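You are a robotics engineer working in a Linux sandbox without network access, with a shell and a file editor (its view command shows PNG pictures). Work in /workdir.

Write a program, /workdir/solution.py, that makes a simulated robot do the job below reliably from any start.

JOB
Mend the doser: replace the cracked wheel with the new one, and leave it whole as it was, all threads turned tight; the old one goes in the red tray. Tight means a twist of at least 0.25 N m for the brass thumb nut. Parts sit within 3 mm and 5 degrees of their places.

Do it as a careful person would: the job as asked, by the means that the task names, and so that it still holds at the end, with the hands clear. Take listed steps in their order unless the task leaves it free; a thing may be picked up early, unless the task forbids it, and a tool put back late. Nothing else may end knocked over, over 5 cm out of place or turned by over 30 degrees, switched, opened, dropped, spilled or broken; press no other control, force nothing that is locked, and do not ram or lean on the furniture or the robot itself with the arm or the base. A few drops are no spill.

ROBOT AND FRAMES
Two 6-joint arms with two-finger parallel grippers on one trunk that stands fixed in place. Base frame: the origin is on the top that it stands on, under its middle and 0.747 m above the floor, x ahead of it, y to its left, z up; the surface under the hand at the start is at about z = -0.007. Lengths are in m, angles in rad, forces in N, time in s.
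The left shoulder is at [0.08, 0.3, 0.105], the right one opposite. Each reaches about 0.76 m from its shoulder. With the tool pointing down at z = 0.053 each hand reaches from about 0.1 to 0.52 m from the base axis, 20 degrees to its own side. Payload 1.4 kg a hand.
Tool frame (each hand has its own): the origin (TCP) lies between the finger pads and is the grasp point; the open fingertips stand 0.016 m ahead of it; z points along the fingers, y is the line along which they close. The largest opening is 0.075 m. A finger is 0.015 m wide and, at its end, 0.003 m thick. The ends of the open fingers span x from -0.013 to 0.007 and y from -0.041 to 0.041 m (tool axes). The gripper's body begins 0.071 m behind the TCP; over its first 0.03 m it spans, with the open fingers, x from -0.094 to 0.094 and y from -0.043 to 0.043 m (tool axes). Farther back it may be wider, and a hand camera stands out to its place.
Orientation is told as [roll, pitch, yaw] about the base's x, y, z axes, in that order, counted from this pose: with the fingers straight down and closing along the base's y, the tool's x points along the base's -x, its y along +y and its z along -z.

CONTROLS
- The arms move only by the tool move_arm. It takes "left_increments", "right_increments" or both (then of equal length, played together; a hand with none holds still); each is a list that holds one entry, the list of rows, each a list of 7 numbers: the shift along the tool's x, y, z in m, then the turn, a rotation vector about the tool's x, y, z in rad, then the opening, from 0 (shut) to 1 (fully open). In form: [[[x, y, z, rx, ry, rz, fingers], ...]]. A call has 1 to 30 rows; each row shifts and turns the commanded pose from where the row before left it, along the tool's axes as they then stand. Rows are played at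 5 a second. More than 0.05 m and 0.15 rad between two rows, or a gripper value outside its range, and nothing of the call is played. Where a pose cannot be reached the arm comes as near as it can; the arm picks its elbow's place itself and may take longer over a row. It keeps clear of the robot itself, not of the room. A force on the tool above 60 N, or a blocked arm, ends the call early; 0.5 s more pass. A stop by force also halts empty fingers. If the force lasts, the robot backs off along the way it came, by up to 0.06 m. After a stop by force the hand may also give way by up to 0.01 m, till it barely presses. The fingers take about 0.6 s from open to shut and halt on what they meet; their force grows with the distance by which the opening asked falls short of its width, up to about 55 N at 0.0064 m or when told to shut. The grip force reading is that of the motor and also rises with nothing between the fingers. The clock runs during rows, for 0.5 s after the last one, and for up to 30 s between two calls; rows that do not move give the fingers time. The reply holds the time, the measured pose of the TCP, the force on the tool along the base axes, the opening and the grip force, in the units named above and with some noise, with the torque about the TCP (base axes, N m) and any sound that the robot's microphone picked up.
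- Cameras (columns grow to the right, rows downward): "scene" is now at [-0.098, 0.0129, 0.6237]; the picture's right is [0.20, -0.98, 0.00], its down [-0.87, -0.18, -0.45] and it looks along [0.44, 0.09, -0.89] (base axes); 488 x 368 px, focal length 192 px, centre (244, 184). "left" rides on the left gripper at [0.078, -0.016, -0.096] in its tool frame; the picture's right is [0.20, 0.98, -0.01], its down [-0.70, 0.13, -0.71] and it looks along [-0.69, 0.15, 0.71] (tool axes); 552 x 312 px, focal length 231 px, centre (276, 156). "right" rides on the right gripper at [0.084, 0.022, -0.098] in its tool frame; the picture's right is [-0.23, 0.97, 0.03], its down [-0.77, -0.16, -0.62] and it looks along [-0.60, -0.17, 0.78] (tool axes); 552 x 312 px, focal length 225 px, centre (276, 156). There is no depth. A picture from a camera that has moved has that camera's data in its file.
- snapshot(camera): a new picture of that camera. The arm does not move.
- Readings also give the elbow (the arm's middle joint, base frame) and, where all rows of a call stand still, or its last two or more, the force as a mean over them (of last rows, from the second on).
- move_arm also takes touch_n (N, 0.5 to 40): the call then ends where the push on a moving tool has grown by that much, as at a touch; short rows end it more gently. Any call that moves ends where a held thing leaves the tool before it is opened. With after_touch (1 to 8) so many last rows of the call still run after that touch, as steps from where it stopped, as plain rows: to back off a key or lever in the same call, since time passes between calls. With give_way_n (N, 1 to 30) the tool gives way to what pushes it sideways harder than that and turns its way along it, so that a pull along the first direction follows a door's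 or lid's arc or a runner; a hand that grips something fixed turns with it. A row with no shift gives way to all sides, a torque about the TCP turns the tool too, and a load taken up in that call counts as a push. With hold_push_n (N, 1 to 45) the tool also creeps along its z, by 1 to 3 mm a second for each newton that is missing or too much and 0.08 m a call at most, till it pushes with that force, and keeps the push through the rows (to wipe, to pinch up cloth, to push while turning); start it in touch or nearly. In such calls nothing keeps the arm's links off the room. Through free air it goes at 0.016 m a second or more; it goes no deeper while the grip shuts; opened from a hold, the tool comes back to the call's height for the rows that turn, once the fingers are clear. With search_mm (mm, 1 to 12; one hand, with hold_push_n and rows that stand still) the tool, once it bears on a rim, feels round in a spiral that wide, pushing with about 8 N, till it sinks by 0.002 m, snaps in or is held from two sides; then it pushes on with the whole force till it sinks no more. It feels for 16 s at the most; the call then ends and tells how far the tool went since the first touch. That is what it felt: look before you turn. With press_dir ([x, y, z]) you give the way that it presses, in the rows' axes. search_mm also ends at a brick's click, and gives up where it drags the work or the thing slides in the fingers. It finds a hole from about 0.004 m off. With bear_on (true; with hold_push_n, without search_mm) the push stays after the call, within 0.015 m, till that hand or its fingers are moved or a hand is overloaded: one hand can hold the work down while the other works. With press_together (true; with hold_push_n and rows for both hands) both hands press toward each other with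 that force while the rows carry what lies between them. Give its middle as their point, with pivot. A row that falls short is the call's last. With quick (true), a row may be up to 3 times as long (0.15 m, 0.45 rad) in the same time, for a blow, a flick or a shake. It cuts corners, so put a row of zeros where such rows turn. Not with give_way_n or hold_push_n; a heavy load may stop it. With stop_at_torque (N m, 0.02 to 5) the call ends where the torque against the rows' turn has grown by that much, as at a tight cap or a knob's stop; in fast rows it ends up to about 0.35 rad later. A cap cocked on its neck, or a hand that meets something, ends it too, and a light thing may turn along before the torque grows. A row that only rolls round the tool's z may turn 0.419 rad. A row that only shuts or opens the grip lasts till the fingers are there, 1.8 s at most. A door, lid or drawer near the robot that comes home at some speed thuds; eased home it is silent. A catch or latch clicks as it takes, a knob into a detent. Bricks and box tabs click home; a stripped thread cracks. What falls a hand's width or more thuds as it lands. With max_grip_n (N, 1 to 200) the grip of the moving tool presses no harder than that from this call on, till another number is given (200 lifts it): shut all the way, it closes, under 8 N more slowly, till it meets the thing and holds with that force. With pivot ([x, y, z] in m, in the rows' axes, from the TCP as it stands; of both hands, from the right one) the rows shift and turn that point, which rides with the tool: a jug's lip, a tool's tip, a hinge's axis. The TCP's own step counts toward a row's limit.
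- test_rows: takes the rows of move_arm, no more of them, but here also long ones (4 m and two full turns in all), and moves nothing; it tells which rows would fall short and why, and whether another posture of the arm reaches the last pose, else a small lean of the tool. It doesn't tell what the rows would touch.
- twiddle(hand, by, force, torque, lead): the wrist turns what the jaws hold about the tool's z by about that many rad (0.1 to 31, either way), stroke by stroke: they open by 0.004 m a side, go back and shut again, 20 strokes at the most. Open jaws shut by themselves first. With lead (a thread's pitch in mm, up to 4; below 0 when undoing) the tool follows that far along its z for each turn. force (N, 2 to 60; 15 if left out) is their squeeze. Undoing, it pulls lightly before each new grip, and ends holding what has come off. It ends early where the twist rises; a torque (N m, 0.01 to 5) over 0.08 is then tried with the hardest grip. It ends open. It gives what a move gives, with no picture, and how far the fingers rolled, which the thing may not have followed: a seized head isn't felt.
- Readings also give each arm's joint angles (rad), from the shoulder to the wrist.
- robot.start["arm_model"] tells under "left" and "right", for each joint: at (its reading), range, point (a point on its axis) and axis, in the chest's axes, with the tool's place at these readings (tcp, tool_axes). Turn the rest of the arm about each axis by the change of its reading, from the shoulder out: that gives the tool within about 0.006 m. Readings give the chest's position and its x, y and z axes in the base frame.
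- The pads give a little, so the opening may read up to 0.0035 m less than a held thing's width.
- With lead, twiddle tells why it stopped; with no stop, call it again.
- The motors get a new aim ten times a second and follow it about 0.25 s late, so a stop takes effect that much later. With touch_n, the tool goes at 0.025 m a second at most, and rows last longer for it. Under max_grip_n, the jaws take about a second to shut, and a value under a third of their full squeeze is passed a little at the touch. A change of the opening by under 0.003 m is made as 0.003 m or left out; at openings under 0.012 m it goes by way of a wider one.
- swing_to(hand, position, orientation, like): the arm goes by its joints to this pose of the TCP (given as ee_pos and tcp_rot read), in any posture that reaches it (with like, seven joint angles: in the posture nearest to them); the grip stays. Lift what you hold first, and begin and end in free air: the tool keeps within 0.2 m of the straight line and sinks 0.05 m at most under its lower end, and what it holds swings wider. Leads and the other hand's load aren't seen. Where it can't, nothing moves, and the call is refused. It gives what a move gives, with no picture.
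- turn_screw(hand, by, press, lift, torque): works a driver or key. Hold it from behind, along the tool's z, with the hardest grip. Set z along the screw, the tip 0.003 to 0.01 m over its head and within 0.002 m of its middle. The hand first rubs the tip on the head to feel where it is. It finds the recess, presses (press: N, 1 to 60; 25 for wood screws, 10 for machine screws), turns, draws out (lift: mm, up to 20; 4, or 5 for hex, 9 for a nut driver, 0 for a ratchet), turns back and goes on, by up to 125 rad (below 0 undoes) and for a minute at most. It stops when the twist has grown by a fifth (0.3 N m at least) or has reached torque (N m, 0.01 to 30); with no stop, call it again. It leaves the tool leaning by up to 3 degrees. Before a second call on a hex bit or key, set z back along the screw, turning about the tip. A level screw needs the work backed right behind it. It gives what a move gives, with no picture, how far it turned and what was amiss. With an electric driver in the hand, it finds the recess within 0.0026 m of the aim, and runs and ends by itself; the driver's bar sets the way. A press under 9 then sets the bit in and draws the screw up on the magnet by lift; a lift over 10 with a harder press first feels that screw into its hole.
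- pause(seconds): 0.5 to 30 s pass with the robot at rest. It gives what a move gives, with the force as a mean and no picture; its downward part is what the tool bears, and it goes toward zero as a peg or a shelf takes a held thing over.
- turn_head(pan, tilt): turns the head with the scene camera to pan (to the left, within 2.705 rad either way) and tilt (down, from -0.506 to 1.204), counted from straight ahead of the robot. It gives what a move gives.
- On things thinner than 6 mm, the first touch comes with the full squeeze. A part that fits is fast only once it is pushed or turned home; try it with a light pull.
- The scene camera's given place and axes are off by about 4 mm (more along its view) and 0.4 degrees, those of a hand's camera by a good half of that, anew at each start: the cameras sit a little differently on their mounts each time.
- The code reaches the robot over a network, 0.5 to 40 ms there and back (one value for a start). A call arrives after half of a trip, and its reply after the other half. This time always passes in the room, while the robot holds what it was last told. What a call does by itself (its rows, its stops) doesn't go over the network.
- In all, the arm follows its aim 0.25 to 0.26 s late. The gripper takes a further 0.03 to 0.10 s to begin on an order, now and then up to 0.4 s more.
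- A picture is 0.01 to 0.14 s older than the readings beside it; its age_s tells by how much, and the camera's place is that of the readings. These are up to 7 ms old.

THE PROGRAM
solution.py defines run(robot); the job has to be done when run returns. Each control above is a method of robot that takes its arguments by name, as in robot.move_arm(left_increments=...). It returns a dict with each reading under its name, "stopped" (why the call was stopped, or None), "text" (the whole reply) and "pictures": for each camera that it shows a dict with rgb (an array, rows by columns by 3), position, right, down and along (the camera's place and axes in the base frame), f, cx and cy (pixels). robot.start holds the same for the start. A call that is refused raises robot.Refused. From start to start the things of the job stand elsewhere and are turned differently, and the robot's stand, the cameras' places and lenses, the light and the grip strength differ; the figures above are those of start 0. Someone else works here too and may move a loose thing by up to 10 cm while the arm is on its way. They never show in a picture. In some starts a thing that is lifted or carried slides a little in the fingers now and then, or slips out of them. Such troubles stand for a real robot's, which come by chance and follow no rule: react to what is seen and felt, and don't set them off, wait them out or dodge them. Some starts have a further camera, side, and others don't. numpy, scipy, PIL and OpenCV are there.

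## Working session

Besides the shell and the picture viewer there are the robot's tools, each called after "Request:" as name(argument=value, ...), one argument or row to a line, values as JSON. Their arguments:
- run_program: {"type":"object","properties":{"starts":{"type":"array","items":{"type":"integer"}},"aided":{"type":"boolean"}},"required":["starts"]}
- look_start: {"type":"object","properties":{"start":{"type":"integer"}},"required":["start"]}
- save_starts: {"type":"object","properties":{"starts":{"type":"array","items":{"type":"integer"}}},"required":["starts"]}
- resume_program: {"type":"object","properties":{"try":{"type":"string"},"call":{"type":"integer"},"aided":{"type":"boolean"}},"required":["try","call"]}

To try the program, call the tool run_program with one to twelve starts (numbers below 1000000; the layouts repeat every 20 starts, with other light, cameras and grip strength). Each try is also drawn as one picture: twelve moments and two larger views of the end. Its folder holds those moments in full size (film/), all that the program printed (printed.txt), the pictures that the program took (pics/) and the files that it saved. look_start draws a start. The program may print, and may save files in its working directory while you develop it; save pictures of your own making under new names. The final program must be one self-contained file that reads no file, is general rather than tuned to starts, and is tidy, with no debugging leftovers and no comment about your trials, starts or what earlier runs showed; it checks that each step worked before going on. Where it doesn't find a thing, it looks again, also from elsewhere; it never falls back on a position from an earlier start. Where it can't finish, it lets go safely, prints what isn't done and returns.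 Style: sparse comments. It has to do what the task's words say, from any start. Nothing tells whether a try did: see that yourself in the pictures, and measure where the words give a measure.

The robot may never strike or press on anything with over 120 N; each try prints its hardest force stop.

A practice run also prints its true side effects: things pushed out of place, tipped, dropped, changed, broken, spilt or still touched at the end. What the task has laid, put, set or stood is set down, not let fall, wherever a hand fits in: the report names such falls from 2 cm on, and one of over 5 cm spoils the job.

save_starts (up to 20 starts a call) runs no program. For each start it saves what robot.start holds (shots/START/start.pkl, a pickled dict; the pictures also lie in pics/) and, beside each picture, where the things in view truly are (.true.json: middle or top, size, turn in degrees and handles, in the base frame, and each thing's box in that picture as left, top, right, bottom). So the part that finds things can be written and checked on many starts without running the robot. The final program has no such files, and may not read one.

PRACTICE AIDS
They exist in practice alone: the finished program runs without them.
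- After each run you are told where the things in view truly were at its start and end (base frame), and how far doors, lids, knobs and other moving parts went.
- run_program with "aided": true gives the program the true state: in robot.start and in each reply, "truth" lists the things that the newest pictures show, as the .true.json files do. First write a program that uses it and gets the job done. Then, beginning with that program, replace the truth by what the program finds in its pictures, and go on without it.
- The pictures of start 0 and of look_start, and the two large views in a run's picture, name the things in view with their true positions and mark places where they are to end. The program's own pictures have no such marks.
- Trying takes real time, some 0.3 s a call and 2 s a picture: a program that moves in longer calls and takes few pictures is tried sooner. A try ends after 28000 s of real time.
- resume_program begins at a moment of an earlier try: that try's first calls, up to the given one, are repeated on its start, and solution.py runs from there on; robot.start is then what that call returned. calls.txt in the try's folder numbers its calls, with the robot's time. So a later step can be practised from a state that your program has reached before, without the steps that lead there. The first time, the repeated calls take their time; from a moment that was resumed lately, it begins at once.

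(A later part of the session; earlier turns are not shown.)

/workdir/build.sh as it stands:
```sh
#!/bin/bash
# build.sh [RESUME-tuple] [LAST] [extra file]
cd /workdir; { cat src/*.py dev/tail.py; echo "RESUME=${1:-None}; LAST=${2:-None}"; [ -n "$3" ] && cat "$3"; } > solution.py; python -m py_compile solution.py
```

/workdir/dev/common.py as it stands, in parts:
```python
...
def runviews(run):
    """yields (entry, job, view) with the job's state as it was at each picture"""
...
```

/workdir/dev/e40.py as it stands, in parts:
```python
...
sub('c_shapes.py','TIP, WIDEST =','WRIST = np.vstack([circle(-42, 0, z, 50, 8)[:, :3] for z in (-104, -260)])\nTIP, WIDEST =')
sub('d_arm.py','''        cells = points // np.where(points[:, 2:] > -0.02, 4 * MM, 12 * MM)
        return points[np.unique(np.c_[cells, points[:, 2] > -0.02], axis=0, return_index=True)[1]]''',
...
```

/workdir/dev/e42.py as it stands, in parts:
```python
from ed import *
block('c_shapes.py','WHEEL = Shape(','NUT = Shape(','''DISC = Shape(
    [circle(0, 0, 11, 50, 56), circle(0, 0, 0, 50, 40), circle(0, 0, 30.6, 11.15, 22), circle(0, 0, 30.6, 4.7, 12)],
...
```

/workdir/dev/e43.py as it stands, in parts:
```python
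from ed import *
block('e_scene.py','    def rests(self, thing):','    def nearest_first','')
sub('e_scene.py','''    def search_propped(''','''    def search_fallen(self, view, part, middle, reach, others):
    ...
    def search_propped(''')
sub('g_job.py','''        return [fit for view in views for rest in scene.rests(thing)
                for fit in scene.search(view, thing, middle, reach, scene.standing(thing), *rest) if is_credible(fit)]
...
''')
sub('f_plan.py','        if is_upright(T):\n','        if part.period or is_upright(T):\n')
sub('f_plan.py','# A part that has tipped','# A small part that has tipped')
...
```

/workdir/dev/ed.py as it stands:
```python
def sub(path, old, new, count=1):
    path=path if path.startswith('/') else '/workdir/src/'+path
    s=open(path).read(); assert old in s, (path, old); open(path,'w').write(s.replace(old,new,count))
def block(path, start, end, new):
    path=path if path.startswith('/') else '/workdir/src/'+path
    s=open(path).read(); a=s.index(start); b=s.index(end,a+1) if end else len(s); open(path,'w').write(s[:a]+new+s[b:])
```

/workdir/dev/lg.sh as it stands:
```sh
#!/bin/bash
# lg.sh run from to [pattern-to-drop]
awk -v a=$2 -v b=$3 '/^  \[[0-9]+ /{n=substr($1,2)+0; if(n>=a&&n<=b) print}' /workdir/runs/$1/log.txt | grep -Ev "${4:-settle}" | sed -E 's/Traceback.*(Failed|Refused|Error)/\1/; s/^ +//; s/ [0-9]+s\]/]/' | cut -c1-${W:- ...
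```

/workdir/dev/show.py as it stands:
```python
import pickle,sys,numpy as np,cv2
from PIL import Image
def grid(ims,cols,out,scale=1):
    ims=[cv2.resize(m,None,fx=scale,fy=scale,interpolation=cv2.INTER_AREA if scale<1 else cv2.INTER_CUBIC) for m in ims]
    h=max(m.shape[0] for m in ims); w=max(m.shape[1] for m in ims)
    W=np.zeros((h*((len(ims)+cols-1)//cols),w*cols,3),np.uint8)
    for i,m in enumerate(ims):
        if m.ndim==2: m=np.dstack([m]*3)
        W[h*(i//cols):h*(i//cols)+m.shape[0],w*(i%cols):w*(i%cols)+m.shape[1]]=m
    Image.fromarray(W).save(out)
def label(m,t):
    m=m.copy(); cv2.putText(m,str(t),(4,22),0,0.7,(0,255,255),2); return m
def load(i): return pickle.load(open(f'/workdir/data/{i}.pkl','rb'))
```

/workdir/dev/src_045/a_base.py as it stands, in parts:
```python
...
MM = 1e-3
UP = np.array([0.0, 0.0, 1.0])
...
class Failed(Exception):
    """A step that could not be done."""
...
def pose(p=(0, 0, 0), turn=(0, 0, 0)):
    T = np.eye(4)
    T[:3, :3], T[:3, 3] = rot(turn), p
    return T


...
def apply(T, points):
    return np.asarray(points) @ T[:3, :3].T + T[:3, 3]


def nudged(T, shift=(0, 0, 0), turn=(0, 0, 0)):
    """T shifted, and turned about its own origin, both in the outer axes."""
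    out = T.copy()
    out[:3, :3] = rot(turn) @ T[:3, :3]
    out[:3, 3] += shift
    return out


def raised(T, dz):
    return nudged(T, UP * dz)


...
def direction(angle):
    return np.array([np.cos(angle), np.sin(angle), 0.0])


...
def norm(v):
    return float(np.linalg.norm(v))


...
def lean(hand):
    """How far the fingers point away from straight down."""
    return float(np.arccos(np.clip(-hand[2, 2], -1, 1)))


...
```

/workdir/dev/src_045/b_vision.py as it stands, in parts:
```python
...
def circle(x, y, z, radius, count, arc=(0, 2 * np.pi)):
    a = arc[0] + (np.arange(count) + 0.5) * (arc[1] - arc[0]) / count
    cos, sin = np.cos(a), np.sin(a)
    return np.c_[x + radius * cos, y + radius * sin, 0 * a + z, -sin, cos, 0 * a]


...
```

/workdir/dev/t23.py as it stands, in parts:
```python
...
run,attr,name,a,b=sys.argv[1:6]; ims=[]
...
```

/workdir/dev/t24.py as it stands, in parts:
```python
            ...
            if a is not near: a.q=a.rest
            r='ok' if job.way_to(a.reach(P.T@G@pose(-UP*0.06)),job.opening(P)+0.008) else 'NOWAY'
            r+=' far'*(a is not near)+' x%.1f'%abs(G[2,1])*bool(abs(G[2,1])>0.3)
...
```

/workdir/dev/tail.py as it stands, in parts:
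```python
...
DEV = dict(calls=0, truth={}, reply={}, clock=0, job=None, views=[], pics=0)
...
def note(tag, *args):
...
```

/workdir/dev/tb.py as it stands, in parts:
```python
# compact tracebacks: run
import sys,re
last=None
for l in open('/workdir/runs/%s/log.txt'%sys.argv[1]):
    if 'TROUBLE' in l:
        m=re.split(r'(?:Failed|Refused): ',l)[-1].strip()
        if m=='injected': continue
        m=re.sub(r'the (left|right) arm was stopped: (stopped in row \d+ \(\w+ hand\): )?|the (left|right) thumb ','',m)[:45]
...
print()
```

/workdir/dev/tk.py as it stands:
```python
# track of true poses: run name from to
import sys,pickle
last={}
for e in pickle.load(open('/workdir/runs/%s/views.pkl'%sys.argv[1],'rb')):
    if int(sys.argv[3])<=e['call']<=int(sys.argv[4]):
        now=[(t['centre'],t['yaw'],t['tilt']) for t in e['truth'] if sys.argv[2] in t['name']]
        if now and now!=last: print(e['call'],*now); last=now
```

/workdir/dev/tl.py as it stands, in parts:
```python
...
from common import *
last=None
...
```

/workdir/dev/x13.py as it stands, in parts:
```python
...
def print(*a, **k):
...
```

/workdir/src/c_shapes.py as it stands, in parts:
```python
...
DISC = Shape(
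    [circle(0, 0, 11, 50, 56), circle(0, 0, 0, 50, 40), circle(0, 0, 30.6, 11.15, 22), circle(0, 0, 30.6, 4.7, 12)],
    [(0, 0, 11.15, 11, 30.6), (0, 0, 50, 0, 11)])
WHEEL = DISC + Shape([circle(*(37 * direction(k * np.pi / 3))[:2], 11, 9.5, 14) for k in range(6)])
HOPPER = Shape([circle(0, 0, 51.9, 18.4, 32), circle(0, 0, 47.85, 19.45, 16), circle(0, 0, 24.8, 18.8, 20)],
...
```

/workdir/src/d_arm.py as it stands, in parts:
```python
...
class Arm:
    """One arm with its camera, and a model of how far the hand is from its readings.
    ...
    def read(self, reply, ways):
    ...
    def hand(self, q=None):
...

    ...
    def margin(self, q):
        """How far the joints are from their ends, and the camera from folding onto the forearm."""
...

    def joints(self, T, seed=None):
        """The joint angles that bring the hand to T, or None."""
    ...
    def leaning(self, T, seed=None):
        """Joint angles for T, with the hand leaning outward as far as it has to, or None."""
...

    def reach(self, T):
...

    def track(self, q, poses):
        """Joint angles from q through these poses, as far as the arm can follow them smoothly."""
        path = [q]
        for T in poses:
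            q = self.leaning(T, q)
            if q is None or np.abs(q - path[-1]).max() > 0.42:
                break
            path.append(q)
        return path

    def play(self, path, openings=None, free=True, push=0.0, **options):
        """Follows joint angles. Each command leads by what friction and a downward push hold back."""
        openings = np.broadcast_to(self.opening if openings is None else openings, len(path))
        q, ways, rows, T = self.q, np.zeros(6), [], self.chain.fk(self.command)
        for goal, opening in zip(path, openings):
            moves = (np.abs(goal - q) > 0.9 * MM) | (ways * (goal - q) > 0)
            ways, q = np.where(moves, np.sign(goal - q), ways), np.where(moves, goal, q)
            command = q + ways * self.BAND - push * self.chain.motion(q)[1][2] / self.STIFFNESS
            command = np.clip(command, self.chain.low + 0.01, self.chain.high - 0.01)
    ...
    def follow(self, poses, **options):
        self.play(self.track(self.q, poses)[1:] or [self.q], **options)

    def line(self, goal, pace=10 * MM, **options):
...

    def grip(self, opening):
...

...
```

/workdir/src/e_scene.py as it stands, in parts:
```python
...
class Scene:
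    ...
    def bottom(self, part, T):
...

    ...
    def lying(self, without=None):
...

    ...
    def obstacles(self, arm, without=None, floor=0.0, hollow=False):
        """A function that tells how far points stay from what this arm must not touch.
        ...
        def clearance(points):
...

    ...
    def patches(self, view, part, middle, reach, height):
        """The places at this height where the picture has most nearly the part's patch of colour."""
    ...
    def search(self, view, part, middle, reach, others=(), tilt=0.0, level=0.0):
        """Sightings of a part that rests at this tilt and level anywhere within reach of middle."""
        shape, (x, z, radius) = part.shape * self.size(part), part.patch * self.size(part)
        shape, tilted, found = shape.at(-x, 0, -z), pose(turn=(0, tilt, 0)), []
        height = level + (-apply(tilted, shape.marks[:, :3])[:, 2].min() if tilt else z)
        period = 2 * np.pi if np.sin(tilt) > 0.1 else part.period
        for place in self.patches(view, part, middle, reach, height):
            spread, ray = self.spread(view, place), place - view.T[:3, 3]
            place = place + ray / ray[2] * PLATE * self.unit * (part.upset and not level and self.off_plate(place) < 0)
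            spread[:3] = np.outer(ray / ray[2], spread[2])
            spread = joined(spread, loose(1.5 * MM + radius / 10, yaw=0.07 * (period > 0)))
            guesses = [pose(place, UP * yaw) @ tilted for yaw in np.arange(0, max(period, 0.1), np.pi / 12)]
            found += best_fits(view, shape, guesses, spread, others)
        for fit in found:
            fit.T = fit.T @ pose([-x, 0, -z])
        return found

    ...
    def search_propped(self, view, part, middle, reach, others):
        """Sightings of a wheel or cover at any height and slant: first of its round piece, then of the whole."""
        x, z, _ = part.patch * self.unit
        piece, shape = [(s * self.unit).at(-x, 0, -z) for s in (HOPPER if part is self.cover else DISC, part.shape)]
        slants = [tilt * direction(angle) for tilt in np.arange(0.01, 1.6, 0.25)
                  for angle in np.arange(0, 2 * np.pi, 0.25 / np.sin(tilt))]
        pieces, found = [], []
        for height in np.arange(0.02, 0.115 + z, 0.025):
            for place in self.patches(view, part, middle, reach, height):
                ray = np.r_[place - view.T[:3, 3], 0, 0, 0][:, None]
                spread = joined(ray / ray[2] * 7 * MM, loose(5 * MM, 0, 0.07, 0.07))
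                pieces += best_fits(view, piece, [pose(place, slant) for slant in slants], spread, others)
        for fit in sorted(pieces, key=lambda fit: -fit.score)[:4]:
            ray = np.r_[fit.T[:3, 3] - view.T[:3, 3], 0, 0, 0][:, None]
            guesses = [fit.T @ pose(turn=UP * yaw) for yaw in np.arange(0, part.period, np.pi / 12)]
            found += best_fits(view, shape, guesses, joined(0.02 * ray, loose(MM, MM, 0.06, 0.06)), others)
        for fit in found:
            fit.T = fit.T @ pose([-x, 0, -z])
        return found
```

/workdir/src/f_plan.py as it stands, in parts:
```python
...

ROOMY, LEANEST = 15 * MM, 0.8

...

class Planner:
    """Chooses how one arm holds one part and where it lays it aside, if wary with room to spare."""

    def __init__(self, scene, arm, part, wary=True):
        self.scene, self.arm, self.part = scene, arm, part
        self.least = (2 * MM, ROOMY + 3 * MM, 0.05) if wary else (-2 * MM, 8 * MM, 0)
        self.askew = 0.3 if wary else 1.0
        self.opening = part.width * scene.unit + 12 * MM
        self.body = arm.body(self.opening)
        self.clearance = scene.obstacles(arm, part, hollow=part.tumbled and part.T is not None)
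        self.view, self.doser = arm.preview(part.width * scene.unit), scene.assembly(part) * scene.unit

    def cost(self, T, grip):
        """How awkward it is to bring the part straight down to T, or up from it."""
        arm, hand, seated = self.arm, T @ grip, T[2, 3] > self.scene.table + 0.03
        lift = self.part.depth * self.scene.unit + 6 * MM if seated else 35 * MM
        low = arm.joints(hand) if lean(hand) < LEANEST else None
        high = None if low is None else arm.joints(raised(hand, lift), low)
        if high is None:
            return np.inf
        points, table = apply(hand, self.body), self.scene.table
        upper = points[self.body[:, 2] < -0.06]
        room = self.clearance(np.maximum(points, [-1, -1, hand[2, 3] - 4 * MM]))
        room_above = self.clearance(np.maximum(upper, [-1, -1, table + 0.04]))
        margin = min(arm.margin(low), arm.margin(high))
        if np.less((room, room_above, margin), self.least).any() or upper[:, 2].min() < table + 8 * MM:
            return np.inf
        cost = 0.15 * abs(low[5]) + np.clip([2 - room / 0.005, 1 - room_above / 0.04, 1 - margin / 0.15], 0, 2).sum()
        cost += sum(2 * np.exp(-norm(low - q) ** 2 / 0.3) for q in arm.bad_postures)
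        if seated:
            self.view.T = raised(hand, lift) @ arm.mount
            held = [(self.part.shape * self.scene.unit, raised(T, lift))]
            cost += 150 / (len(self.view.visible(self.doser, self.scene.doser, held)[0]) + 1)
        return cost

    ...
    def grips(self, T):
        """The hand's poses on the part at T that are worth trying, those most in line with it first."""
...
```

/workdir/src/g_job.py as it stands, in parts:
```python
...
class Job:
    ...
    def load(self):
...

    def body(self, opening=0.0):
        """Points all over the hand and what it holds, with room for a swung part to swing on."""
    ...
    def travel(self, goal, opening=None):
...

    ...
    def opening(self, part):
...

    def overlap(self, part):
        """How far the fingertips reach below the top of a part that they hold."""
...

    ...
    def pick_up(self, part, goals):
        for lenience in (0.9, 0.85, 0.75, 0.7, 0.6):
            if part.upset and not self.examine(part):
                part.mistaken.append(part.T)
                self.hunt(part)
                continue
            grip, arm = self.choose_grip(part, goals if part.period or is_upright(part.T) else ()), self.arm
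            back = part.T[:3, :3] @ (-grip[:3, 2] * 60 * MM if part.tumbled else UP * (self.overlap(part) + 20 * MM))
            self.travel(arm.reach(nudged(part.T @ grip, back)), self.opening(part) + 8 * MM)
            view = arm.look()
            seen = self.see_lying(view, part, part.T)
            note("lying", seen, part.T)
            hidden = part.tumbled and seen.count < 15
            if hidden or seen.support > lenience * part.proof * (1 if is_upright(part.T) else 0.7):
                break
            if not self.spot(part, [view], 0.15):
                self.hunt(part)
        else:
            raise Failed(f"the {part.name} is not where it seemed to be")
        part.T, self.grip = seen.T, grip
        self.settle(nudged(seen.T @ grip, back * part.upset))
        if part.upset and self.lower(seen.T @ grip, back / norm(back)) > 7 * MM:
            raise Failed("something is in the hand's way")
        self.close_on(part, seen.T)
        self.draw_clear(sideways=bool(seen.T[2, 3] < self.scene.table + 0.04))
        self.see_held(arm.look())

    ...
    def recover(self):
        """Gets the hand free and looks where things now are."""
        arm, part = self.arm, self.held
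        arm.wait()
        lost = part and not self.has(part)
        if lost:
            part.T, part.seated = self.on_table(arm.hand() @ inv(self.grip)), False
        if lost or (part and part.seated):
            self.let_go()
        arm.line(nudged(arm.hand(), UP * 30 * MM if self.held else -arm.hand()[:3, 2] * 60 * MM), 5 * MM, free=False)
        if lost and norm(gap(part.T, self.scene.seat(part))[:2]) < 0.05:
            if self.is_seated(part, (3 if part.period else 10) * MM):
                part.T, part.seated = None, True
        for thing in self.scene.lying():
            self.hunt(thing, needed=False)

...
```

```bash
cd /workdir/dev; export OMP_NUM_THREADS=1 OPENBLAS_NUM_THREADS=1; cat > /tmp/q.py <<'E'
import sys; sys.path.insert(0,'/workdir/dev')
from common import *
import common
st=pickle.load(open('/workdir/runs/048_start323/states.pkl','rb'))
for e,job,v in runviews('048_start323'):
    if e['call'] in (230,235):
        sc=job.scene; sc.heights=st[0]['scene']['heights']; a=job.arm; T=a.hand()
        print(e['call'],'hand',T[:3,3],'lean',lean(T),'q',a.q,'margin',a.margin(a.q),'out',norm((T[:3,3]-a.chain.base)[:2]))
        q=a.q
        for lift in np.arange(0.012,0.3-T[2,3],0.024):
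            q=a.leaning(raised(T,lift),q)
            if q is None: break
            print('  ',q,'%.2f'%lean(a.hand(q)), '%.3f'%sc.obstacles(a)(apply(a.hand(q),job.body())))
print(a.chain.low,a.chain.high)
E
python /tmp/q.py
```

```text
230 hand [0.12 0.24 0.15] lean 0.4416943756109968 q [ 1.32 -0.97  2.22  1.4   1.78  0.34] margin 0.029943638436677217 out 0.08667656021277201
   [ 0.04 -1.35  2.25  1.42  1.04 -0.71] 0.85 -0.017
   [ 0.04 -1.27  2.15  1.45  1.04 -0.71] 0.85 -0.017
   [ 0.13 -1.24  2.06  1.43  1.09 -0.62] 0.89 -0.018
   [ 0.2  -1.2   1.97  1.41  1.12 -0.54] 0.93 -0.005
   [ 0.26 -1.16  1.88  1.41  1.15 -0.49] 0.97 0.011
   [ 0.3  -1.12  1.79  1.4   1.18 -0.44] 1.02 0.027
235 hand [0.13 0.24 0.15] lean 0.4418976781122133 q [ 1.33 -0.96  2.22  1.4   1.78  0.34] margin 0.0262680558475131 out 0.08691440939898178
[-2.58 -1.54  0.03 -1.54  0.03 -2.06] [3.02 2.06 3.05 1.54 3.11 2.06]
```

```bash
cd /workdir/dev; export OMP_NUM_THREADS=1 OPENBLAS_NUM_THREADS=1; python - <<'E'
from ed import *
block('d_arm.py','    def track(self','    def play(self','''    def track(self, q, poses, stride=np.inf):
        """Joint angles from q through these poses, as far as the arm can follow them in such strides."""
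        path = [q]
        for T in poses:
            q = self.leaning(T, q)
            if q is None or np.abs(q - path[-1]).max() > stride:
                break
            path.append(q)
        return path

''')
sub('d_arm.py','self.track(self.q, poses)[1:]','self.track(self.q, poses, 0.42)[1:]')
sub('f_plan.py','''        self.body = arm.body(self.opening)
        self.clearance = scene.obstacles(arm, part, hollow=part.tumbled and part.T is not None)
''','''        self.body = arm.body(self.opening)
        self.clearance, self.headroom = [scene.obstacles(arm, part, hollow=hollow) for hollow in (False, True)]
''')
sub('f_plan.py','''        room = self.clearance(np.maximum(points, [-1, -1, hand[2, 3] - 4 * MM]))
''','''        slanting = T is self.part.T and comes_along_fingers(arm, self.part, hand)
        room = (self.headroom if slanting else self.clearance)(np.maximum(points, [-1, -1, hand[2, 3] - 4 * MM]))
''')
sub('f_plan.py','''class Planner:''','''def comes_along_fingers(arm, part, hand):
    """Whether the hand comes to this pose along its fingers, which lets them reach under the housing."""
    return part.tumbled and arm.margin(arm.joints(hand @ pose(-UP * RUN_UP))) > 0.05


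class Planner:''')
sub('f_plan.py','ROOMY, LEANEST = 15 * MM, 0.8','ROOMY, RUN_UP, LEANEST = 15 * MM, 60 * MM, 0.8')
sub('g_job.py','''            back = part.T[:3, :3] @ (-grip[:3, 2] * 60 * MM if part.tumbled else UP * (self.overlap(part) + 20 * MM))
            self.travel(arm.reach(nudged(part.T @ grip, back)), self.opening(part) + 8 * MM)
''','''            hand, back = part.T @ grip, (part.T[:3, 2] if part.period else UP) * (self.overlap(part) + 20 * MM)
            if comes_along_fingers(arm, part, hand):
                back = -RUN_UP * hand[:3, 2]
            self.travel(arm.reach(nudged(hand, back)), self.opening(part) + 8 * MM)
''')
sub('g_job.py','''        arm.line(nudged(arm.hand(), UP * 30 * MM if self.held else -arm.hand()[:3, 2] * 60 * MM), 5 * MM, free=False)
''','''        hand = arm.hand()
        back = UP / 2 if self.held else UP if hand[2, 3] > 0.06 else -hand[:3, 2]
        arm.line(nudged(hand, RUN_UP * back), 5 * MM, free=False)
''')
sub('/workdir/dev/t24.py','a.reach(P.T@G@pose(-UP*0.06))','a.reach(P.T@G@pose(-UP*0.06) if comes_along_fingers(a,P,P.T@G) else raised(P.T@G,0.033))')
E
python t24.py 0 12 046_start341 043_start320 043_start322 043_start325 043_start330; W=120 ./lg.sh 048_start329 255 300 'TEXT|settle|doser|lower|spot (red|new|knob)|nut $'; python tl.py 048_start329 nut 255 345
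```

```text
-15  nut t0.7 NONE; -12 knob t0.0 NOWAY far; -11 knob t0.0 NONE; -11 knob t1.6 NONE; -11 knob t0.0 NONE; -6  nut t0.7 ok far x0.5; -4  nut t1.6 ok far x0.7; -3 knob t0.0 ok far; -2 knob t1.6 ok x0.5; -1 knob t1.6 ok x0.9; -1 knob t1.6 ok far x0.7; 0  nut t0.7 NONE; 2  nut t0.0 NONE; 2  nut t0.7 ok x0.6; 3  nut t0.7 ok x0.5; 4  nut t0.7 ok x0.6; 17  nut t1.6 ok x0.7; 28  nut t0.7 ok x0.7; 28  nut t0.7 ok x0.7; 30  nut t0.7 ok x0.7
53 60 max t 26.8
[266] closed 14.8 [ 6. 7.2 1. 32.1 -32.7 8.7]
[268] held - - 0.44/57/0.7 [ -0. -0.2 0.6 20.4 -23.2 0.6]
[268] cost inf
[268] lay aside 0.8 1.2
[270] held - - 0.40/49/1.5 [ -0. 4.3 -0.7 -18.4 4.4 12.7]
[275] down [-1.1 5.3 -2.1 33.9 16. 10.4]
[281] examine left thumb nut 123.97/0/0/t0 122.05/0/0/t0 121.89/0/0/t0 55.69/0/0/t180 54.98/0/0/t180 51.50/0/0/t180
[283] lying 0.91/63/0.8 [-2.3 -0.3 -0.5 -0.5 0.2 0.6]
[294] closed 24.0 [-0.5 -0.9 -2. 0.6 -0.2 1.7]
[296] held - - 0.79/31/0.7 [-0.8 0.4 -0. 5.4 9.4 -0.1]
[296] cost 1.0
[296] RESULT left thumb nut
[296] lay aside 0.8 0.1
[297] TROUBLE Failed: the right arm was stopped: stopped in row 6 (right hand): the held thing left the tool; the comman
268 ([-188, -80, 23], 92) | None
270 ([-186, 77, 41], 57) | None
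278 ([-183, 82, 8], 0) | ([-172, 86, 7], 0)
283 ([-183, 82, 8], 0) | ([-177, 81, 7], 0)
296 ([-185, 78, 18], 1) | None
306 ([-165, 121, 8], 180) | ([-130, -29, 7], 0)
308 ([-165, 121, 8], 180) | ([-162, 118, 7], 180)
314 ([-165, 121, 8], 180) | ([-161, 119, 7], 180)
327 ([-167, 116, 15], 179) | None
329 ([-87, -189, 39], 112) | None
338 ([-86, -187, 13], 90) | ([-84, -191, 7], 0)
```

```bash
cd /workdir/runs; python - <<'E'
import glob,re,os
n=0;seen={}
for f in sorted(glob.glob('0*/log.txt')):
    k=int(f[:3]); st=f.split('/')[0][9:]
    if k<23: continue
    txt=open(f).read(); inj='injected' in txt; step=''
    seen.setdefault(st,[])
    for l in txt.splitlines():
        if '=== step' in l: step=' '.join(l.split()[5:])
        if 'TROUBLE' in l and ('left the tool' in l or 'slipped out' in l) and not inj:
            seen[st].append('%d:%s:%s:r%s'%(k,step.replace(' thumb',''),re.findall(r', in (\w+)',l)[-3],(re.findall(r'row (\d+)',l) or '-')[0]))
print(len(seen),sum(map(bool,seen.values())))
for s,v in seen.items():
    if v: print(s,*v)
E
```

```text
76 8
22 23:take_off right nut:set_down:r11
123 32:discard cracked wheel:line:r3
209 33:screw_on right nut:travel:r8
304 42:discard cracked wheel:line:r4
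323 43:put_on new wheel:travel:r8
327 43:take_off right nut:set_down:r5
331 43:screw_on left nut:travel:r6
341 46:take_off left nut:set_down:r8
```

```bash
cd /workdir/dev; cat > x14.py <<'E'
# whole job with drops at random moments of the carries
SEED = 0
_play = Arm.play; PLAN = {}
def play(arm, path, openings=None, **kw):
    import sys
    job = DEV['job']
    if job and job.held and sys._getframe(1).f_code.co_name == 'swing' and len(path) > 5:
        if 'rng' not in PLAN:
            rng = PLAN['rng'] = np.random.default_rng(int(abs(job.scene.doser[0, 3]) * 1e7) % 1000 + SEED)
            PLAN['steps'] = {rng.choice([0, 1, 2]), *rng.choice([3, 4, 5, 6], 2, replace=False), rng.choice([7, 8, 9])}
        if job.k - 1 in PLAN['steps']:
            PLAN['steps'].remove(job.k - 1); k = PLAN['rng'].integers(3, min(len(path) - 1, 12))
            note('DROP', job.held.name, k, len(path))
            _play(arm, path[:k + 1], [0] * (k - 1) + [job.opening(job.held)] * 2)
            raise Failed('injected')
    return _play(arm, path, openings, **kw)
Arm.play = play
_print = print
def print(*a, **k):
    if 'Trouble' not in str(a) or k: _print(*a, **k)
E
cd ..; ./build.sh None None dev/x14.py
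```

```text
(no output)
```

Request:
run_program(
  starts=[308,309,310,311,312,313,314,315,316,317,318,319],
  aided=true,
)

```text
start 308: the program ran to its end; ended at 259 s after 129 calls; force stops 0; side effects: none; picture: runs/049_start308/film.png
truly, at the start (base frame, m): doser cover middle [0.368, 0.219, 0.085], turned -139.0 degrees; brass thumb nut middle [0.424, 0.268, 0.071], turned -139.0 degrees; black doser knob middle [0.368, 0.22, 0.091], turned -139.0 degrees; cracked wheel middle [0.368, 0.22, 0.063], turned -139.0 degrees; red tray top [0.543, 0.44, -0.003], turned -140.0 degrees; red tray middle [0.543, 0.44, 0.006], turned -140.0 degrees; leaflet middle [0.637, -0.025, 0.126], turned -141.0 degrees
truly, at the end (base frame, m): new wheel middle [0.154, -0.039, 0.009], turned -30.0 degrees; doser cover middle [0.368, 0.219, 0.085], turned -139.0 degrees; black doser knob middle [0.136, 0.318, 0.005], turned -120.0 degrees; cracked wheel middle [0.368, 0.22, 0.063], turned -139.0 degrees; red tray top [0.543, 0.44, -0.003], turned -140.0 degrees; red tray middle [0.543, 0.44, 0.006], turned -140.0 degrees
Stopped: seven tries with the knob came to nothing.
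Not done: take off the knob; take off the left thumb nut; take off the right thumb nut; take off the cover; discard the cracked wheel; put on the new wheel; put on the cover; screw tight the left thumb nut; screw tight the right thumb nut; put on the knob.
calls 129 pics 53 clock 259.0 real 391

start 309: the program ran to its end; ended at 1078 s after 696 calls; force stops 0; side effects: none; picture: runs/049_start309/film.png
truly, at the start (base frame, m): new wheel middle [0.359, -0.249, 0.01], turned -87.0 degrees; doser cover middle [0.312, -0.069, 0.089], turned -86.0 degrees; cracked wheel middle [0.312, -0.069, 0.066], turned -86.0 degrees; red tray middle [0.277, 0.207, 0.006], turned -75.0 degrees; leaflet middle [0.609, -0.011, 0.123], turned -84.0 degrees
truly, at the end (base frame, m): new wheel middle [0.312, -0.069, 0.066], turned 34.0 degrees; doser cover middle [0.313, -0.069, 0.089], turned -86.0 degrees; brass thumb nut middle [0.306, 0.008, 0.075], turned 179.0 degrees; black doser knob middle [0.312, -0.069, 0.096], turned -95.0 degrees; cracked wheel middle [0.28, 0.219, 0.014], turned -4.0 degrees; red tray top [0.277, 0.207, -0.003], turned -75.0 degrees; red tray middle [0.277, 0.207, 0.006], turned -75.0 degrees
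The doser is mended.
calls 696 pics 112 clock 1078.0 real 1855

start 310: the program ran to its end; ended at 1157 s after 571 calls; force stops 0; side effects: none; picture: runs/049_start310/film.png
truly, at the start (base frame, m): new wheel middle [0.158, -0.207, 0.009], turned 93.0 degrees; doser cover middle [0.314, -0.095, 0.091], turned -88.0 degrees; brass thumb nut middle [0.311, -0.015, 0.076], turned -88.0 degrees; brass thumb nut middle [0.317, -0.175, 0.076], turned -88.0 degrees; black doser knob middle [0.314, -0.095, 0.097], turned -88.0 degrees; cracked wheel middle [0.314, -0.095, 0.067], turned -88.0 degrees; red tray top [0.268, 0.157, -0.004], turned -96.0 degrees; red tray middle [0.268, 0.157, 0.004], turned -96.0 degrees; leaflet middle [0.651, -0.033, 0.122], turned -84.0 degrees
truly, at the end (base frame, m): new wheel middle [0.116, -0.149, 0.012], turned 42.0 degrees; doser cover middle [0.32, -0.358, 0.02], turned 90.0 degrees; brass thumb nut middle [0.173, 0.008, 0.0], turned -3.0 degrees; brass thumb nut middle [0.227, -0.502, 0.0], turned -119.0 degrees; black doser knob middle [0.172, -0.081, 0.004], turned -175.0 degrees; cracked wheel middle [0.266, 0.159, 0.013], turned -26.0 degrees; red tray top [0.268, 0.157, -0.004], turned -96.0 degrees; red tray middle [0.268, 0.157, 0.004], turned -96.0 degrees
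Stopped: seven tries with the new wheel came to nothing.
Not done: put on the new wheel; put on the cover; screw tight the left thumb nut; screw tight the right thumb nut; put on the knob.
calls 571 pics 127 clock 1157.2 real 2009

start 311: the program ran to its end; ended at 1344 s after 829 calls; force stops 0; side effects: none; picture: runs/049_start311/film.png
truly, at the start (base frame, m): new wheel middle [0.3, -0.279, 0.01], turned 91.0 degrees; red tray top [0.264, 0.181, -0.003], turned -81.0 degrees; red tray middle [0.264, 0.181, 0.006], turned -81.0 degrees; leaflet middle [0.598, -0.022, 0.132], turned -94.0 degrees
truly, at the end (base frame, m): new wheel middle [0.313, -0.068, 0.068], turned -85.0 degrees; doser cover middle [0.314, -0.068, 0.092], turned -85.0 degrees; brass thumb nut middle [0.306, 0.012, 0.077], turned -53.0 degrees; black doser knob middle [0.313, -0.068, 0.099], turned -93.0 degrees; cracked wheel middle [0.263, 0.181, 0.014], turned -31.0 degrees; red tray top [0.264, 0.181, -0.003], turned -81.0 degrees; red tray middle [0.264, 0.181, 0.006], turned -81.0 degrees
The doser is mended.
calls 829 pics 158 clock 1343.7 real 2270

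start 312: the program ran to its end; ended at 1267 s after 767 calls; force stops 0; side effects: none; picture: runs/049_start312/film.png
truly, at the start (base frame, m): new wheel middle [0.116, -0.113, 0.011], turned 164.0 degrees; doser cover middle [0.38, 0.162, 0.089], turned -141.0 degrees; brass thumb nut middle [0.438, 0.211, 0.075], turned -141.0 degrees; black doser knob middle [0.379, 0.163, 0.096], turned -141.0 degrees; cracked wheel middle [0.379, 0.163, 0.067], turned -141.0 degrees; red tray top [0.564, 0.38, -0.001], turned -146.0 degrees; red tray middle [0.564, 0.38, 0.007], turned -146.0 degrees; leaflet middle [0.647, -0.019, 0.119], turned -138.0 degrees
truly, at the end (base frame, m): new wheel middle [0.38, 0.163, 0.067], turned 160.0 degrees; doser cover middle [0.379, 0.162, 0.089], turned -141.0 degrees; brass thumb nut middle [0.438, 0.211, 0.075], turned 60.0 degrees; brass thumb nut middle [0.32, 0.114, 0.075], turned 147.0 degrees; black doser knob middle [0.379, 0.163, 0.096], turned -57.0 degrees; cracked wheel middle [0.563, 0.379, 0.015], turned -116.0 degrees; red tray top [0.564, 0.38, -0.001], turned -146.0 degrees; red tray middle [0.564, 0.38, 0.007], turned -146.0 degrees; sealed noodle cup middle [-0.014, -0.639, 0.305], turned -138.0 degrees
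The doser is mended.
calls 767 pics 127 clock 1267.1 real 2168

start 313: the program ran to its end; ended at 1332 s after 824 calls; force stops 0; side effects: none; picture: runs/049_start313/film.png
truly, at the start (base frame, m): doser cover middle [0.321, 0.164, 0.089], turned -138.0 degrees; brass thumb nut middle [0.377, 0.215, 0.075], turned -138.0 degrees; cracked wheel middle [0.32, 0.164, 0.066], turned -138.0 degrees; red tray middle [0.519, 0.382, 0.008], turned -147.0 degrees; leaflet middle [0.602, -0.018, 0.128], turned -123.0 degrees
truly, at the end (base frame, m): new wheel middle [0.32, 0.165, 0.066], turned -18.0 degrees; doser cover middle [0.321, 0.164, 0.089], turned -138.0 degrees; brass thumb nut middle [0.377, 0.215, 0.075], turned -119.0 degrees; brass thumb nut middle [0.264, 0.114, 0.075], turned 31.0 degrees; black doser knob middle [0.32, 0.164, 0.095], turned -138.0 degrees; cracked wheel middle [0.521, 0.382, 0.015], turned -18.0 degrees; red tray middle [0.519, 0.382, 0.008], turned -147.0 degrees
The doser is mended.
calls 824 pics 128 clock 1331.6 real 2198

start 314: the program ran to its end; ended at 1102 s after 578 calls; force stops 0; side effects: none; picture: runs/049_start314/film.png
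truly, at the start (base frame, m): doser cover middle [0.3, 0.135, 0.097], turned -137.0 degrees; brass thumb nut middle [0.358, 0.189, 0.082], turned -137.0 degrees; red tray top [0.469, 0.368, 0.003], turned -135.0 degrees; red tray middle [0.469, 0.368, 0.011], turned -135.0 degrees; leaflet middle [0.563, -0.063, 0.122], turned -141.0 degrees
truly, at the end (base frame, m): new wheel middle [0.17, 0.173, 0.016], turned 104.0 degrees; doser cover middle [0.239, 0.405, 0.027], turned -69.0 degrees; brass thumb nut middle [0.343, 0.291, 0.007], turned -115.0 degrees; brass thumb nut middle [0.278, 0.543, 0.007], turned -34.0 degrees; black doser knob middle [0.125, 0.062, 0.011], turned -106.0 degrees; cracked wheel middle [0.468, 0.367, 0.02], turned -86.0 degrees; red tray top [0.469, 0.368, 0.003], turned -135.0 degrees; red tray middle [0.469, 0.368, 0.011], turned -135.0 degrees; leaflet middle [0.563, -0.063, 0.122], turned -141.0 degrees
Stopped: seven tries with the new wheel came to nothing.
Not done: put on the new wheel; put on the cover; screw tight the left thumb nut; screw tight the right thumb nut; put on the knob.
calls 578 pics 134 clock 1102.1 real 1913

start 315: the program ran to its end; ended at 1572 s after 627 calls; force stops 0; side effects: doser wheel worn was dropped, not set down; picture: runs/049_start315/film.png
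truly, at the start (base frame, m): new wheel middle [0.175, -0.033, 0.013], turned -115.0 degrees; doser cover middle [0.306, 0.103, 0.089], turned -137.0 degrees; brass thumb nut middle [0.36, 0.155, 0.075], turned -137.0 degrees; brass thumb nut middle [0.251, 0.053, 0.075], turned -137.0 degrees; black doser knob middle [0.306, 0.104, 0.095], turned -137.0 degrees; cracked wheel middle [0.306, 0.104, 0.067], turned -137.0 degrees; red tray top [0.48, 0.292, 0.001], turned -147.0 degrees; red tray middle [0.48, 0.292, 0.009], turned -147.0 degrees; leaflet middle [0.559, -0.068, 0.132], turned -130.0 degrees
truly, at the end (base frame, m): new wheel middle [0.175, -0.033, 0.013], turned -115.0 degrees; doser cover middle [0.272, 0.402, 0.023], turned 90.0 degrees; brass thumb nut middle [0.326, 0.268, 0.004], turned -46.0 degrees; brass thumb nut middle [0.123, 0.078, 0.004], turned -93.0 degrees; black doser knob middle [0.265, 0.25, 0.008], turned -62.0 degrees; cracked wheel middle [0.187, 0.256, 0.016], turned -85.0 degrees; red tray top [0.48, 0.292, 0.001], turned -147.0 degrees; red tray middle [0.48, 0.292, 0.009], turned -147.0 degrees; leaflet middle [0.559, -0.068, 0.132], turned -130.0 degrees
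Stopped: seven tries with the cracked wheel came to nothing.
Not done: discard the cracked wheel; put on the new wheel; put on the cover; screw tight the left thumb nut; screw tight the right thumb nut; put on the knob.
calls 627 pics 167 clock 1571.5 real 2887

start 316: the program ran to its end; ended at 602 s after 320 calls; force stops 0; side effects: none; picture: runs/049_start316/film.png
truly, at the start (base frame, m): new wheel middle [0.193, 0.055, 0.013], turned 22.0 degrees; doser cover middle [0.343, 0.206, 0.09], turned -128.0 degrees; brass thumb nut middle [0.39, 0.265, 0.076], turned -128.0 degrees; brass thumb nut middle [0.296, 0.146, 0.076], turned -128.0 degrees; black doser knob middle [0.343, 0.206, 0.097], turned -128.0 degrees; cracked wheel middle [0.343, 0.206, 0.068], turned -128.0 degrees; red tray top [0.492, 0.425, 0.001], turned -129.0 degrees; red tray middle [0.492, 0.425, 0.009], turned -129.0 degrees; leaflet middle [0.539, 0.03, 0.126], turned -149.0 degrees
truly, at the end (base frame, m): 
Stopped: seven tries with the right thumb nut came to nothing.
Not done: take off the right thumb nut; take off the cover; discard the cracked wheel; put on the new wheel; put on the cover; screw tight the left thumb nut; screw tight the right thumb nut; put on the knob.
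calls 320 pics 76 clock 602.3 real 952

start 317: the program ran to its end; ended at 1132 s after 716 calls; force stops 0; side effects: none; picture: runs/049_start317/film.png
truly, at the start (base frame, m): new wheel middle [0.395, -0.307, 0.009], turned -93.0 degrees; doser cover middle [0.281, -0.098, 0.089], turned -85.0 degrees; brass thumb nut middle [0.274, -0.02, 0.074], turned -85.0 degrees; brass thumb nut middle [0.288, -0.176, 0.074], turned -85.0 degrees; black doser knob middle [0.281, -0.098, 0.095], turned -85.0 degrees; cracked wheel middle [0.281, -0.098, 0.066], turned -85.0 degrees; red tray top [0.248, 0.187, -0.003], turned -80.0 degrees; red tray middle [0.248, 0.187, 0.005], turned -80.0 degrees; leaflet middle [0.573, -0.066, 0.121], turned -76.0 degrees
truly, at the end (base frame, m): new wheel middle [0.281, -0.098, 0.066], turned -85.0 degrees; doser cover middle [0.282, -0.098, 0.089], turned -85.0 degrees; brass thumb nut middle [0.274, -0.02, 0.074], turned 54.0 degrees; brass thumb nut middle [0.288, -0.176, 0.074], turned 6.0 degrees; black doser knob middle [0.281, -0.098, 0.095], turned -85.0 degrees; cracked wheel middle [0.247, 0.188, 0.013], turned -49.0 degrees; red tray top [0.248, 0.187, -0.003], turned -80.0 degrees; red tray middle [0.248, 0.187, 0.005], turned -80.0 degrees
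The doser is mended.
calls 716 pics 118 clock 1132.0 real 1844

start 318: the program ran to its end; ended at 1078 s after 519 calls; force stops 0; side effects: doser wheel worn was dropped, not set down; picture: runs/049_start318/film.png
truly, at the start (base frame, m): new wheel middle [0.306, -0.392, 0.007], turned 127.0 degrees; doser cover middle [0.292, -0.09, 0.087], turned -83.0 degrees; brass thumb nut middle [0.282, -0.012, 0.072], turned -83.0 degrees; brass thumb nut middle [0.301, -0.167, 0.072], turned -83.0 degrees; black doser knob middle [0.292, -0.09, 0.093], turned -83.0 degrees; cracked wheel middle [0.292, -0.09, 0.063], turned -83.0 degrees; red tray top [0.22, 0.18, -0.006], turned -76.0 degrees; red tray middle [0.22, 0.18, 0.003], turned -76.0 degrees; leaflet middle [0.574, -0.125, 0.125], turned -83.0 degrees
truly, at the end (base frame, m): new wheel middle [0.306, -0.392, 0.007], turned 127.0 degrees; doser cover middle [0.201, -0.54, 0.017], turned 169.0 degrees; brass thumb nut middle [0.313, -0.255, -0.002], turned 25.0 degrees; black doser knob middle [0.137, -0.044, 0.002], turned -171.0 degrees; cracked wheel middle [0.198, -0.056, 0.007], turned 138.0 degrees; red tray top [0.22, 0.18, -0.006], turned -76.0 degrees; red tray middle [0.22, 0.18, 0.003], turned -76.0 degrees
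Stopped: seven tries with the cracked wheel came to nothing.
Not done: discard the cracked wheel; put on the new wheel; put on the cover; screw tight the left thumb nut; screw tight the right thumb nut; put on the knob.
calls 519 pics 115 clock 1078.3 real 1980

start 319: the program ran to its end; ended at 907 s after 418 calls; force stops 0; side effects: doser wheel worn was dropped, not set down; picture: runs/049_start319/film.png
truly, at the start (base frame, m): new wheel middle [0.339, -0.438, 0.007], turned -7.0 degrees; doser cover middle [0.341, -0.097, 0.087], turned -84.0 degrees; brass thumb nut middle [0.349, -0.175, 0.073], turned -84.0 degrees; cracked wheel middle [0.341, -0.097, 0.064], turned -84.0 degrees; red tray middle [0.298, 0.19, 0.003], turned -67.0 degrees; leaflet middle [0.612, -0.082, 0.119], turned -66.0 degrees
truly, at the end (base frame, m): new wheel middle [0.339, -0.438, 0.007], turned -7.0 degrees; doser cover middle [0.165, -0.092, 0.018], turned 10.0 degrees; black doser knob middle [0.325, -0.286, 0.002], turned -90.0 degrees; cracked wheel middle [0.168, -0.282, 0.007], turned -97.0 degrees; red tray top [0.298, 0.19, -0.006], turned -67.0 degrees; red tray middle [0.298, 0.19, 0.003], turned -67.0 degrees
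Stopped: seven tries with the cracked wheel came to nothing.
Not done: discard the cracked wheel; put on the new wheel; put on the cover; screw tight the left thumb nut; screw tight the right thumb nut; put on the knob.
calls 418 pics 103 clock 907.2 real 1837
```

```bash
cd /workdir/dev; export OMP_NUM_THREADS=1 OPENBLAS_NUM_THREADS=1; cat > td.py <<'E'
# outcome of injected drops
import sys,pickle,re,glob
for run in sorted(glob.glob('/workdir/runs/'+sys.argv[1])):
    V=pickle.load(open(run+'/views.pkl','rb')); out=[]
    for l in open(run+'/log.txt'):
        m=re.match(r'\s+\[(\d+) \d+s\] DROP (.*?) ([\d.]+)',l)
        if m and ('wheel' in m[2] or 'cover' in m[2]):
            t=next((t for e in V if e['call']>int(m[1]) for t in e['truth'] if m[2] in t['name']),None)
            out.append('%s@%s z%s t%s'%(m[2],m[1],t and t['centre'][2],t and t['tilt']))
    print(run[-3:],'; '.join(out))
E
python td.py '049*'; for s in 308 309 310 311 312 313 314 315 316 317 318 319; do echo -n == $s; python tb.py 049_start$s | sed -E 's/ \[[0-9]+ \w+\]//g'; done
```

```text
308 
309 cover@238 z0.106 t18; cracked wheel@296 z0.017 t8
310 cover@283 z0.039 t19; new wheel@369 z0.012 t153
311 new wheel@291 z0.01 t0; cover@355 z0.025 t2
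312 cover@239 z0.022 t0; new wheel@323 z0.021 t11
313 cover@283 z0.022 t0; cracked wheel@338 z0.019 t10
314 cracked wheel@290 z0.026 t12; new wheel@371 z0.016 t180
315 cover@286 z0.023 t0; cracked wheel@343 z0.016 t153
316 
317 cover@252 z0.02 t0; new wheel@330 z0.019 t12
318 cover@260 z0.025 t7; cracked wheel@318 z0.007 t177
319 cracked wheel@270 z0.007 t180
== 308
   take_off>pick_up>choose_grip the knob cannot be reached @58 72 86 100 114 128
== 309
== 310
   put_on>slide_on>pick_up>close_on the fingers missed the new wheel @411 443 474 505 538 570
== 311
   screw_on>slide_on>pick_up>hunt nut is not in sight @462
== 312
== 313
== 314
   put_on>slide_on>pick_up>close_on the fingers missed the new wheel @410 445 480 513 544 577
== 315
   discard>pick_up>close_on the fingers missed the cracked wheel @379 412 476 507
   discard>pick_up>choose_grip the cracked wheel cannot be reached @529
   discard>pick_up>travel there is no clear way for the hand @626
== 316
   take_off>pick_up>choose_grip nut cannot be reached @219 239 259 279 299 319
== 317
== 318
   discard>pick_up>close_on the fingers missed the cracked wheel @355 388 420 454 487 518
== 319
   discard>pick_up>close_on the fingers missed the cracked wheel @307
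   discard>pick_up>travel there is no clear way for the hand @329 351 373 395 417
```

```bash
cd /workdir/dev; export OMP_NUM_THREADS=1 OPENBLAS_NUM_THREADS=1; python tk.py 049_start316 nut 185 225 | tail -3; python tk.py 049_start308 knob 35 60 | tail -3; grep -h DROP ../runs/049_start3{08,16}/log.txt;  W=120 ./lg.sh 049_start316 196 220 'TEXT|settle|doser|lower|nut $'; cat t23.py
```

```text
197 ([0.341, 0.362, 0.004], -111.0, 0) ([0.296, 0.147, 0.098], -27.0, 1)
40 ([0.377, 0.214, 0.129], -139.0, 5)
46 ([0.136, 0.318, 0.005], -120.0, 180)
  [40 60s] DROP knob 6 14
  [197 294s] DROP right thumb nut 8 13
[196] lift 0 [-0.3 0.1 7.9 0.4 0.9 0.1] F[-0.3 -0.7 -2.1] T[-3. -5. 0.] w23.5
[197] held - - 0.91/32/0.6 [-0.2 -0.4 -0.1 -9.8 3.3 0. ]
[197] lay aside 0.8 0.0
[197] DROP right thumb nut 8 13
[198] TROUBLE Failed: injected
[203] spot red tray 0.79/96/2.3/t0
[205] spot new wheel 
[207] spot new wheel 0.74/209/2.0/t0
[209] spot left thumb nut 0.80/64/0.6/t0
[211] spot right thumb nut 0.61/86/1.1/t180 0.72/57/0.8/t42 0.62/57/0.6/t0 0.52/77/1.2/t90
[213] spot knob 0.68/85/0.5/t0
[219] examine right thumb nut 107.68/0/0/t180 106.07/0/0/t180 105.94/0/0/t180 71.01/0/0/t0 68.18/0/0/t0 67.57/0/0/t0
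[219] TROUBLE Failed: the right thumb nut cannot be reached
# search_propped on saved views: run, part attr, truth name, from, to
from common import *
run,attr,name,a,b=sys.argv[1:6]; ims=[]
for e,job,v in runviews(run):
    tr=[t for t in e['truth'] if name in t['name']]
    if not (int(a)<=e['call']<=int(b) and tr): continue
    sc=job.scene; P=getattr(sc,attr); P.seated=False; t0=time.time(); c=np.array(tr[0]['centre'])
    F=sorted(sc.search_propped(v,P,c,0.15,sc.standing(P)),key=lambda f:-f.score)
    print(e['call'],tr[0]['tilt'],'d%.2f'%norm(c-v.T[:3,3]),'%.0fs'%(time.time()-t0),*['%.2f/%d t%.0f e%.0f'%(f.support,f.count,180-np.degrees(lean(f.T)),norm(apply(f.T,UP*P.height/2*sc.unit)-c)*1e3) for f in F[:3]],sep=' | ',flush=True)
    ims.append(label(draw(v,[(v.visible(P.shape*sc.unit,F[0].T)[0],(0,255,0))] if F else [],S=1),e['call']))
grid(ims[:9],3,'/tmp/a.png',1)
```

```bash
cd /workdir/dev; export OMP_NUM_THREADS=1 OPENBLAS_NUM_THREADS=1; python - <<'E'
from ed import *
sub('c_shapes.py','''[:2], 11, 9.5, 14) for k in range(6)])''','''[:2], z, 9.5, 14) for k in range(6) for z in (0, 11)])''')
sub('c_shapes.py','''    [circle(0, 0, 11, 50, 56), circle(0, 0, 0, 50, 40), circle(0, 0, 30.6, 11.15, 22), circle(0, 0, 30.6, 4.7, 12)],
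    [(0, 0, 11.15, 11, 30.6), (0, 0, 50, 0, 11)])''','''    [circle(0, 0, 11, 50, 56), circle(0, 0, 0, 50, 40), circle(0, 0, 30.6, 11.15, 22), circle(0, 0, 30.6, 4.7, 12),
     circle(0, 0, 0, 4.7, 12)], [(0, 0, 11.15, 11, 30.6), (0, 0, 50, 0, 11)])''')
sub('e_scene.py','''        slants = [tilt * direction(angle) for tilt in np.arange(0.01, 1.6, 0.25)
                  for angle in np.arange(0, 2 * np.pi, 0.25 / np.sin(tilt))]
''','''        tilts = np.arange(0.01, 1.6, 0.25)
        ways_up = [[tilt * direction(angle) for tilt in some for angle in np.arange(0, 2 * np.pi, 0.25 / np.sin(tilt))]
                   for some in ([tilts] if part is self.cover else [tilts, np.pi - tilts[:4]])]
''')
sub('e_scene.py','''            for place in self.patches(view, part, middle, reach, height):
                ray = np.r_[place''','''            for place, slants in product(self.patches(view, part, middle, reach, height), ways_up):
                ray = np.r_[place''')
sub('e_scene.py','''key=lambda fit: -fit.score)[:4]:
            ray''','''key=lambda fit: -fit.score)[:4 * len(ways_up)]:
            ray''')
E
cat > /tmp/q.py <<'E'
import sys; sys.path.insert(0,'/workdir/dev')
from common import *
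for e,job,v in runviews('049_start316'):
    if e['call']==219: print([(t.name[-9:],t.T[:3,3]) for t in job.scene.lying()], job.arm.chain.base)
E
python /tmp/q.py; (python t23.py 049_start314 new "new wheel" 372 408 | cut -c1-100 > /tmp/o1 &) ; python t23.py 049_start310 new "new wheel" 370 409 | cut -c1-100; sleep 20; cat /tmp/o1
```

```text
[('red tray', array([ 0.49,  0.43, -0.01])), ('new wheel', array([ 0.19,  0.06, -0.01])), ('thumb nut', array([ 0.34,  0.36, -0.01])), ('thumb nut', array([0.23, 0.31, 0.01])), ('knob', array([ 0.26,  0.31, -0.01]))] [0.06 0.3  0.06]
374 | 153 | d0.31 | 0s
376 | 153 | d0.29 | 0s
378 | 153 | d0.31 | 0s
380 | 153 | d0.26 | 0s
382 | 153 | d0.26 | 0s
384 | 153 | d0.24 | 0s
386 | 153 | d0.41 | 0s
388 | 153 | d0.36 | 7s | 0.94/172 t152 e3 | 0.94/172 t152 e3 | 0.77/208 t28 e20
390 | 153 | d0.42 | 0s
392 | 153 | d0.24 | 6s | 0.95/147 t153 e3 | 0.74/182 t27 e21 | 0.35/190 t70 e17
394 | 153 | d0.29 | 0s
396 | 153 | d0.34 | 8s | 0.94/157 t152 e3 | 0.81/161 t28 e20 | 0.80/161 t28 e20
398 | 153 | d0.23 | 6s | 0.94/159 t153 e3 | 0.94/159 t153 e3 | 0.73/200 t27 e21
400 | 153 | d0.25 | 7s | 0.92/129 t152 e4 | 0.92/129 t152 e4 | 0.69/165 t28 e21
402 | 153 | d0.23 | 6s | 0.93/169 t153 e3 | 0.93/169 t153 e3 | 0.76/204 t27 e21
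404 | 153 | d0.19 | 4s | 0.90/132 t153 e3 | 0.89/129 t153 e3 | 0.68/172 t27 e21Traceback (most recent call last):
  File "/workdir/dev/t23.py", line 11, in <module>
    grid(ims[:9],3,'/tmp/a.png',1)
    ~~~~^^^^^^^^^^^^^^^^^^^^^^^^^^
  File "/workdir/dev/show.py", line 5, in grid
    h=max(m.shape[0] for m in ims); w=max(m.shape[1] for m in ims)
ValueError: max() iterable argument is empty
```

```bash
cd /workdir/dev; export OMP_NUM_THREADS=1 OPENBLAS_NUM_THREADS=1; cat /tmp/o1 | grep -v '| 0s$' | tail -4; cat > /tmp/q.py <<'E'
import sys; sys.path.insert(0,'/workdir/dev')
from common import *
st=pickle.load(open('/workdir/runs/049_start316/states.pkl','rb'))
for e,job,v in runviews('049_start316'):
    if e['call']==219:
        sc=job.scene; sc.heights=st[2]['scene']['heights']; P=sc.nuts[1]; a=job.arm; pl=Planner(sc,a,P,False)
        print(P.upset,P.T[:3,3]*1e3,sc.knob.T[:3,3]*1e3,sc.table,sc.bottom(P,P.T), a.errors[:6]); P.upset=True; out=[]
        for g in pl.grips(P.T):
            H=P.T@g; q=a.joints(H); pts=apply(H,pl.body); up=pts[pl.body[:,2]<-0.06]
            if q is not None: out.append((round(pl.clearance(np.maximum(pts,[-1,-1,H[2,3]-.004]))*1e3),round(pl.clearance(np.maximum(up,[-1,-1,sc.table+.04]))*1e3),round((up[:,2].min()-sc.table)*1e3),round(lean(H),1),a.joints(raised(H,.035),q) is not None, round(pl.cost(P.T,g),1)))
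        print(len(out),[tuple(map(float,o)) for o in sorted(out)[::-1][:6]])
E
python /tmp/q.py
```

```text
False [231.87 312.58   9.88] [260.89 311.02  -5.06] -0.005064225690105191 -0.005029722148084656 [-0.01 -0.    0.    0.01 -0.02 -0.03]
100 [(-3.0, 7.0, 32.0, 0.5, 1.0, inf), (-3.0, 2.0, 14.0, 0.7, 1.0, inf), (-3.0, -3.0, 48.0, 0.3, 1.0, inf), (-4.0, 40.0, 14.0, 0.7, 1.0, inf), (-4.0, 38.0, 32.0, 0.5, 1.0, inf), (-4.0, 32.0, 14.0, 0.7, 1.0, inf)]
```

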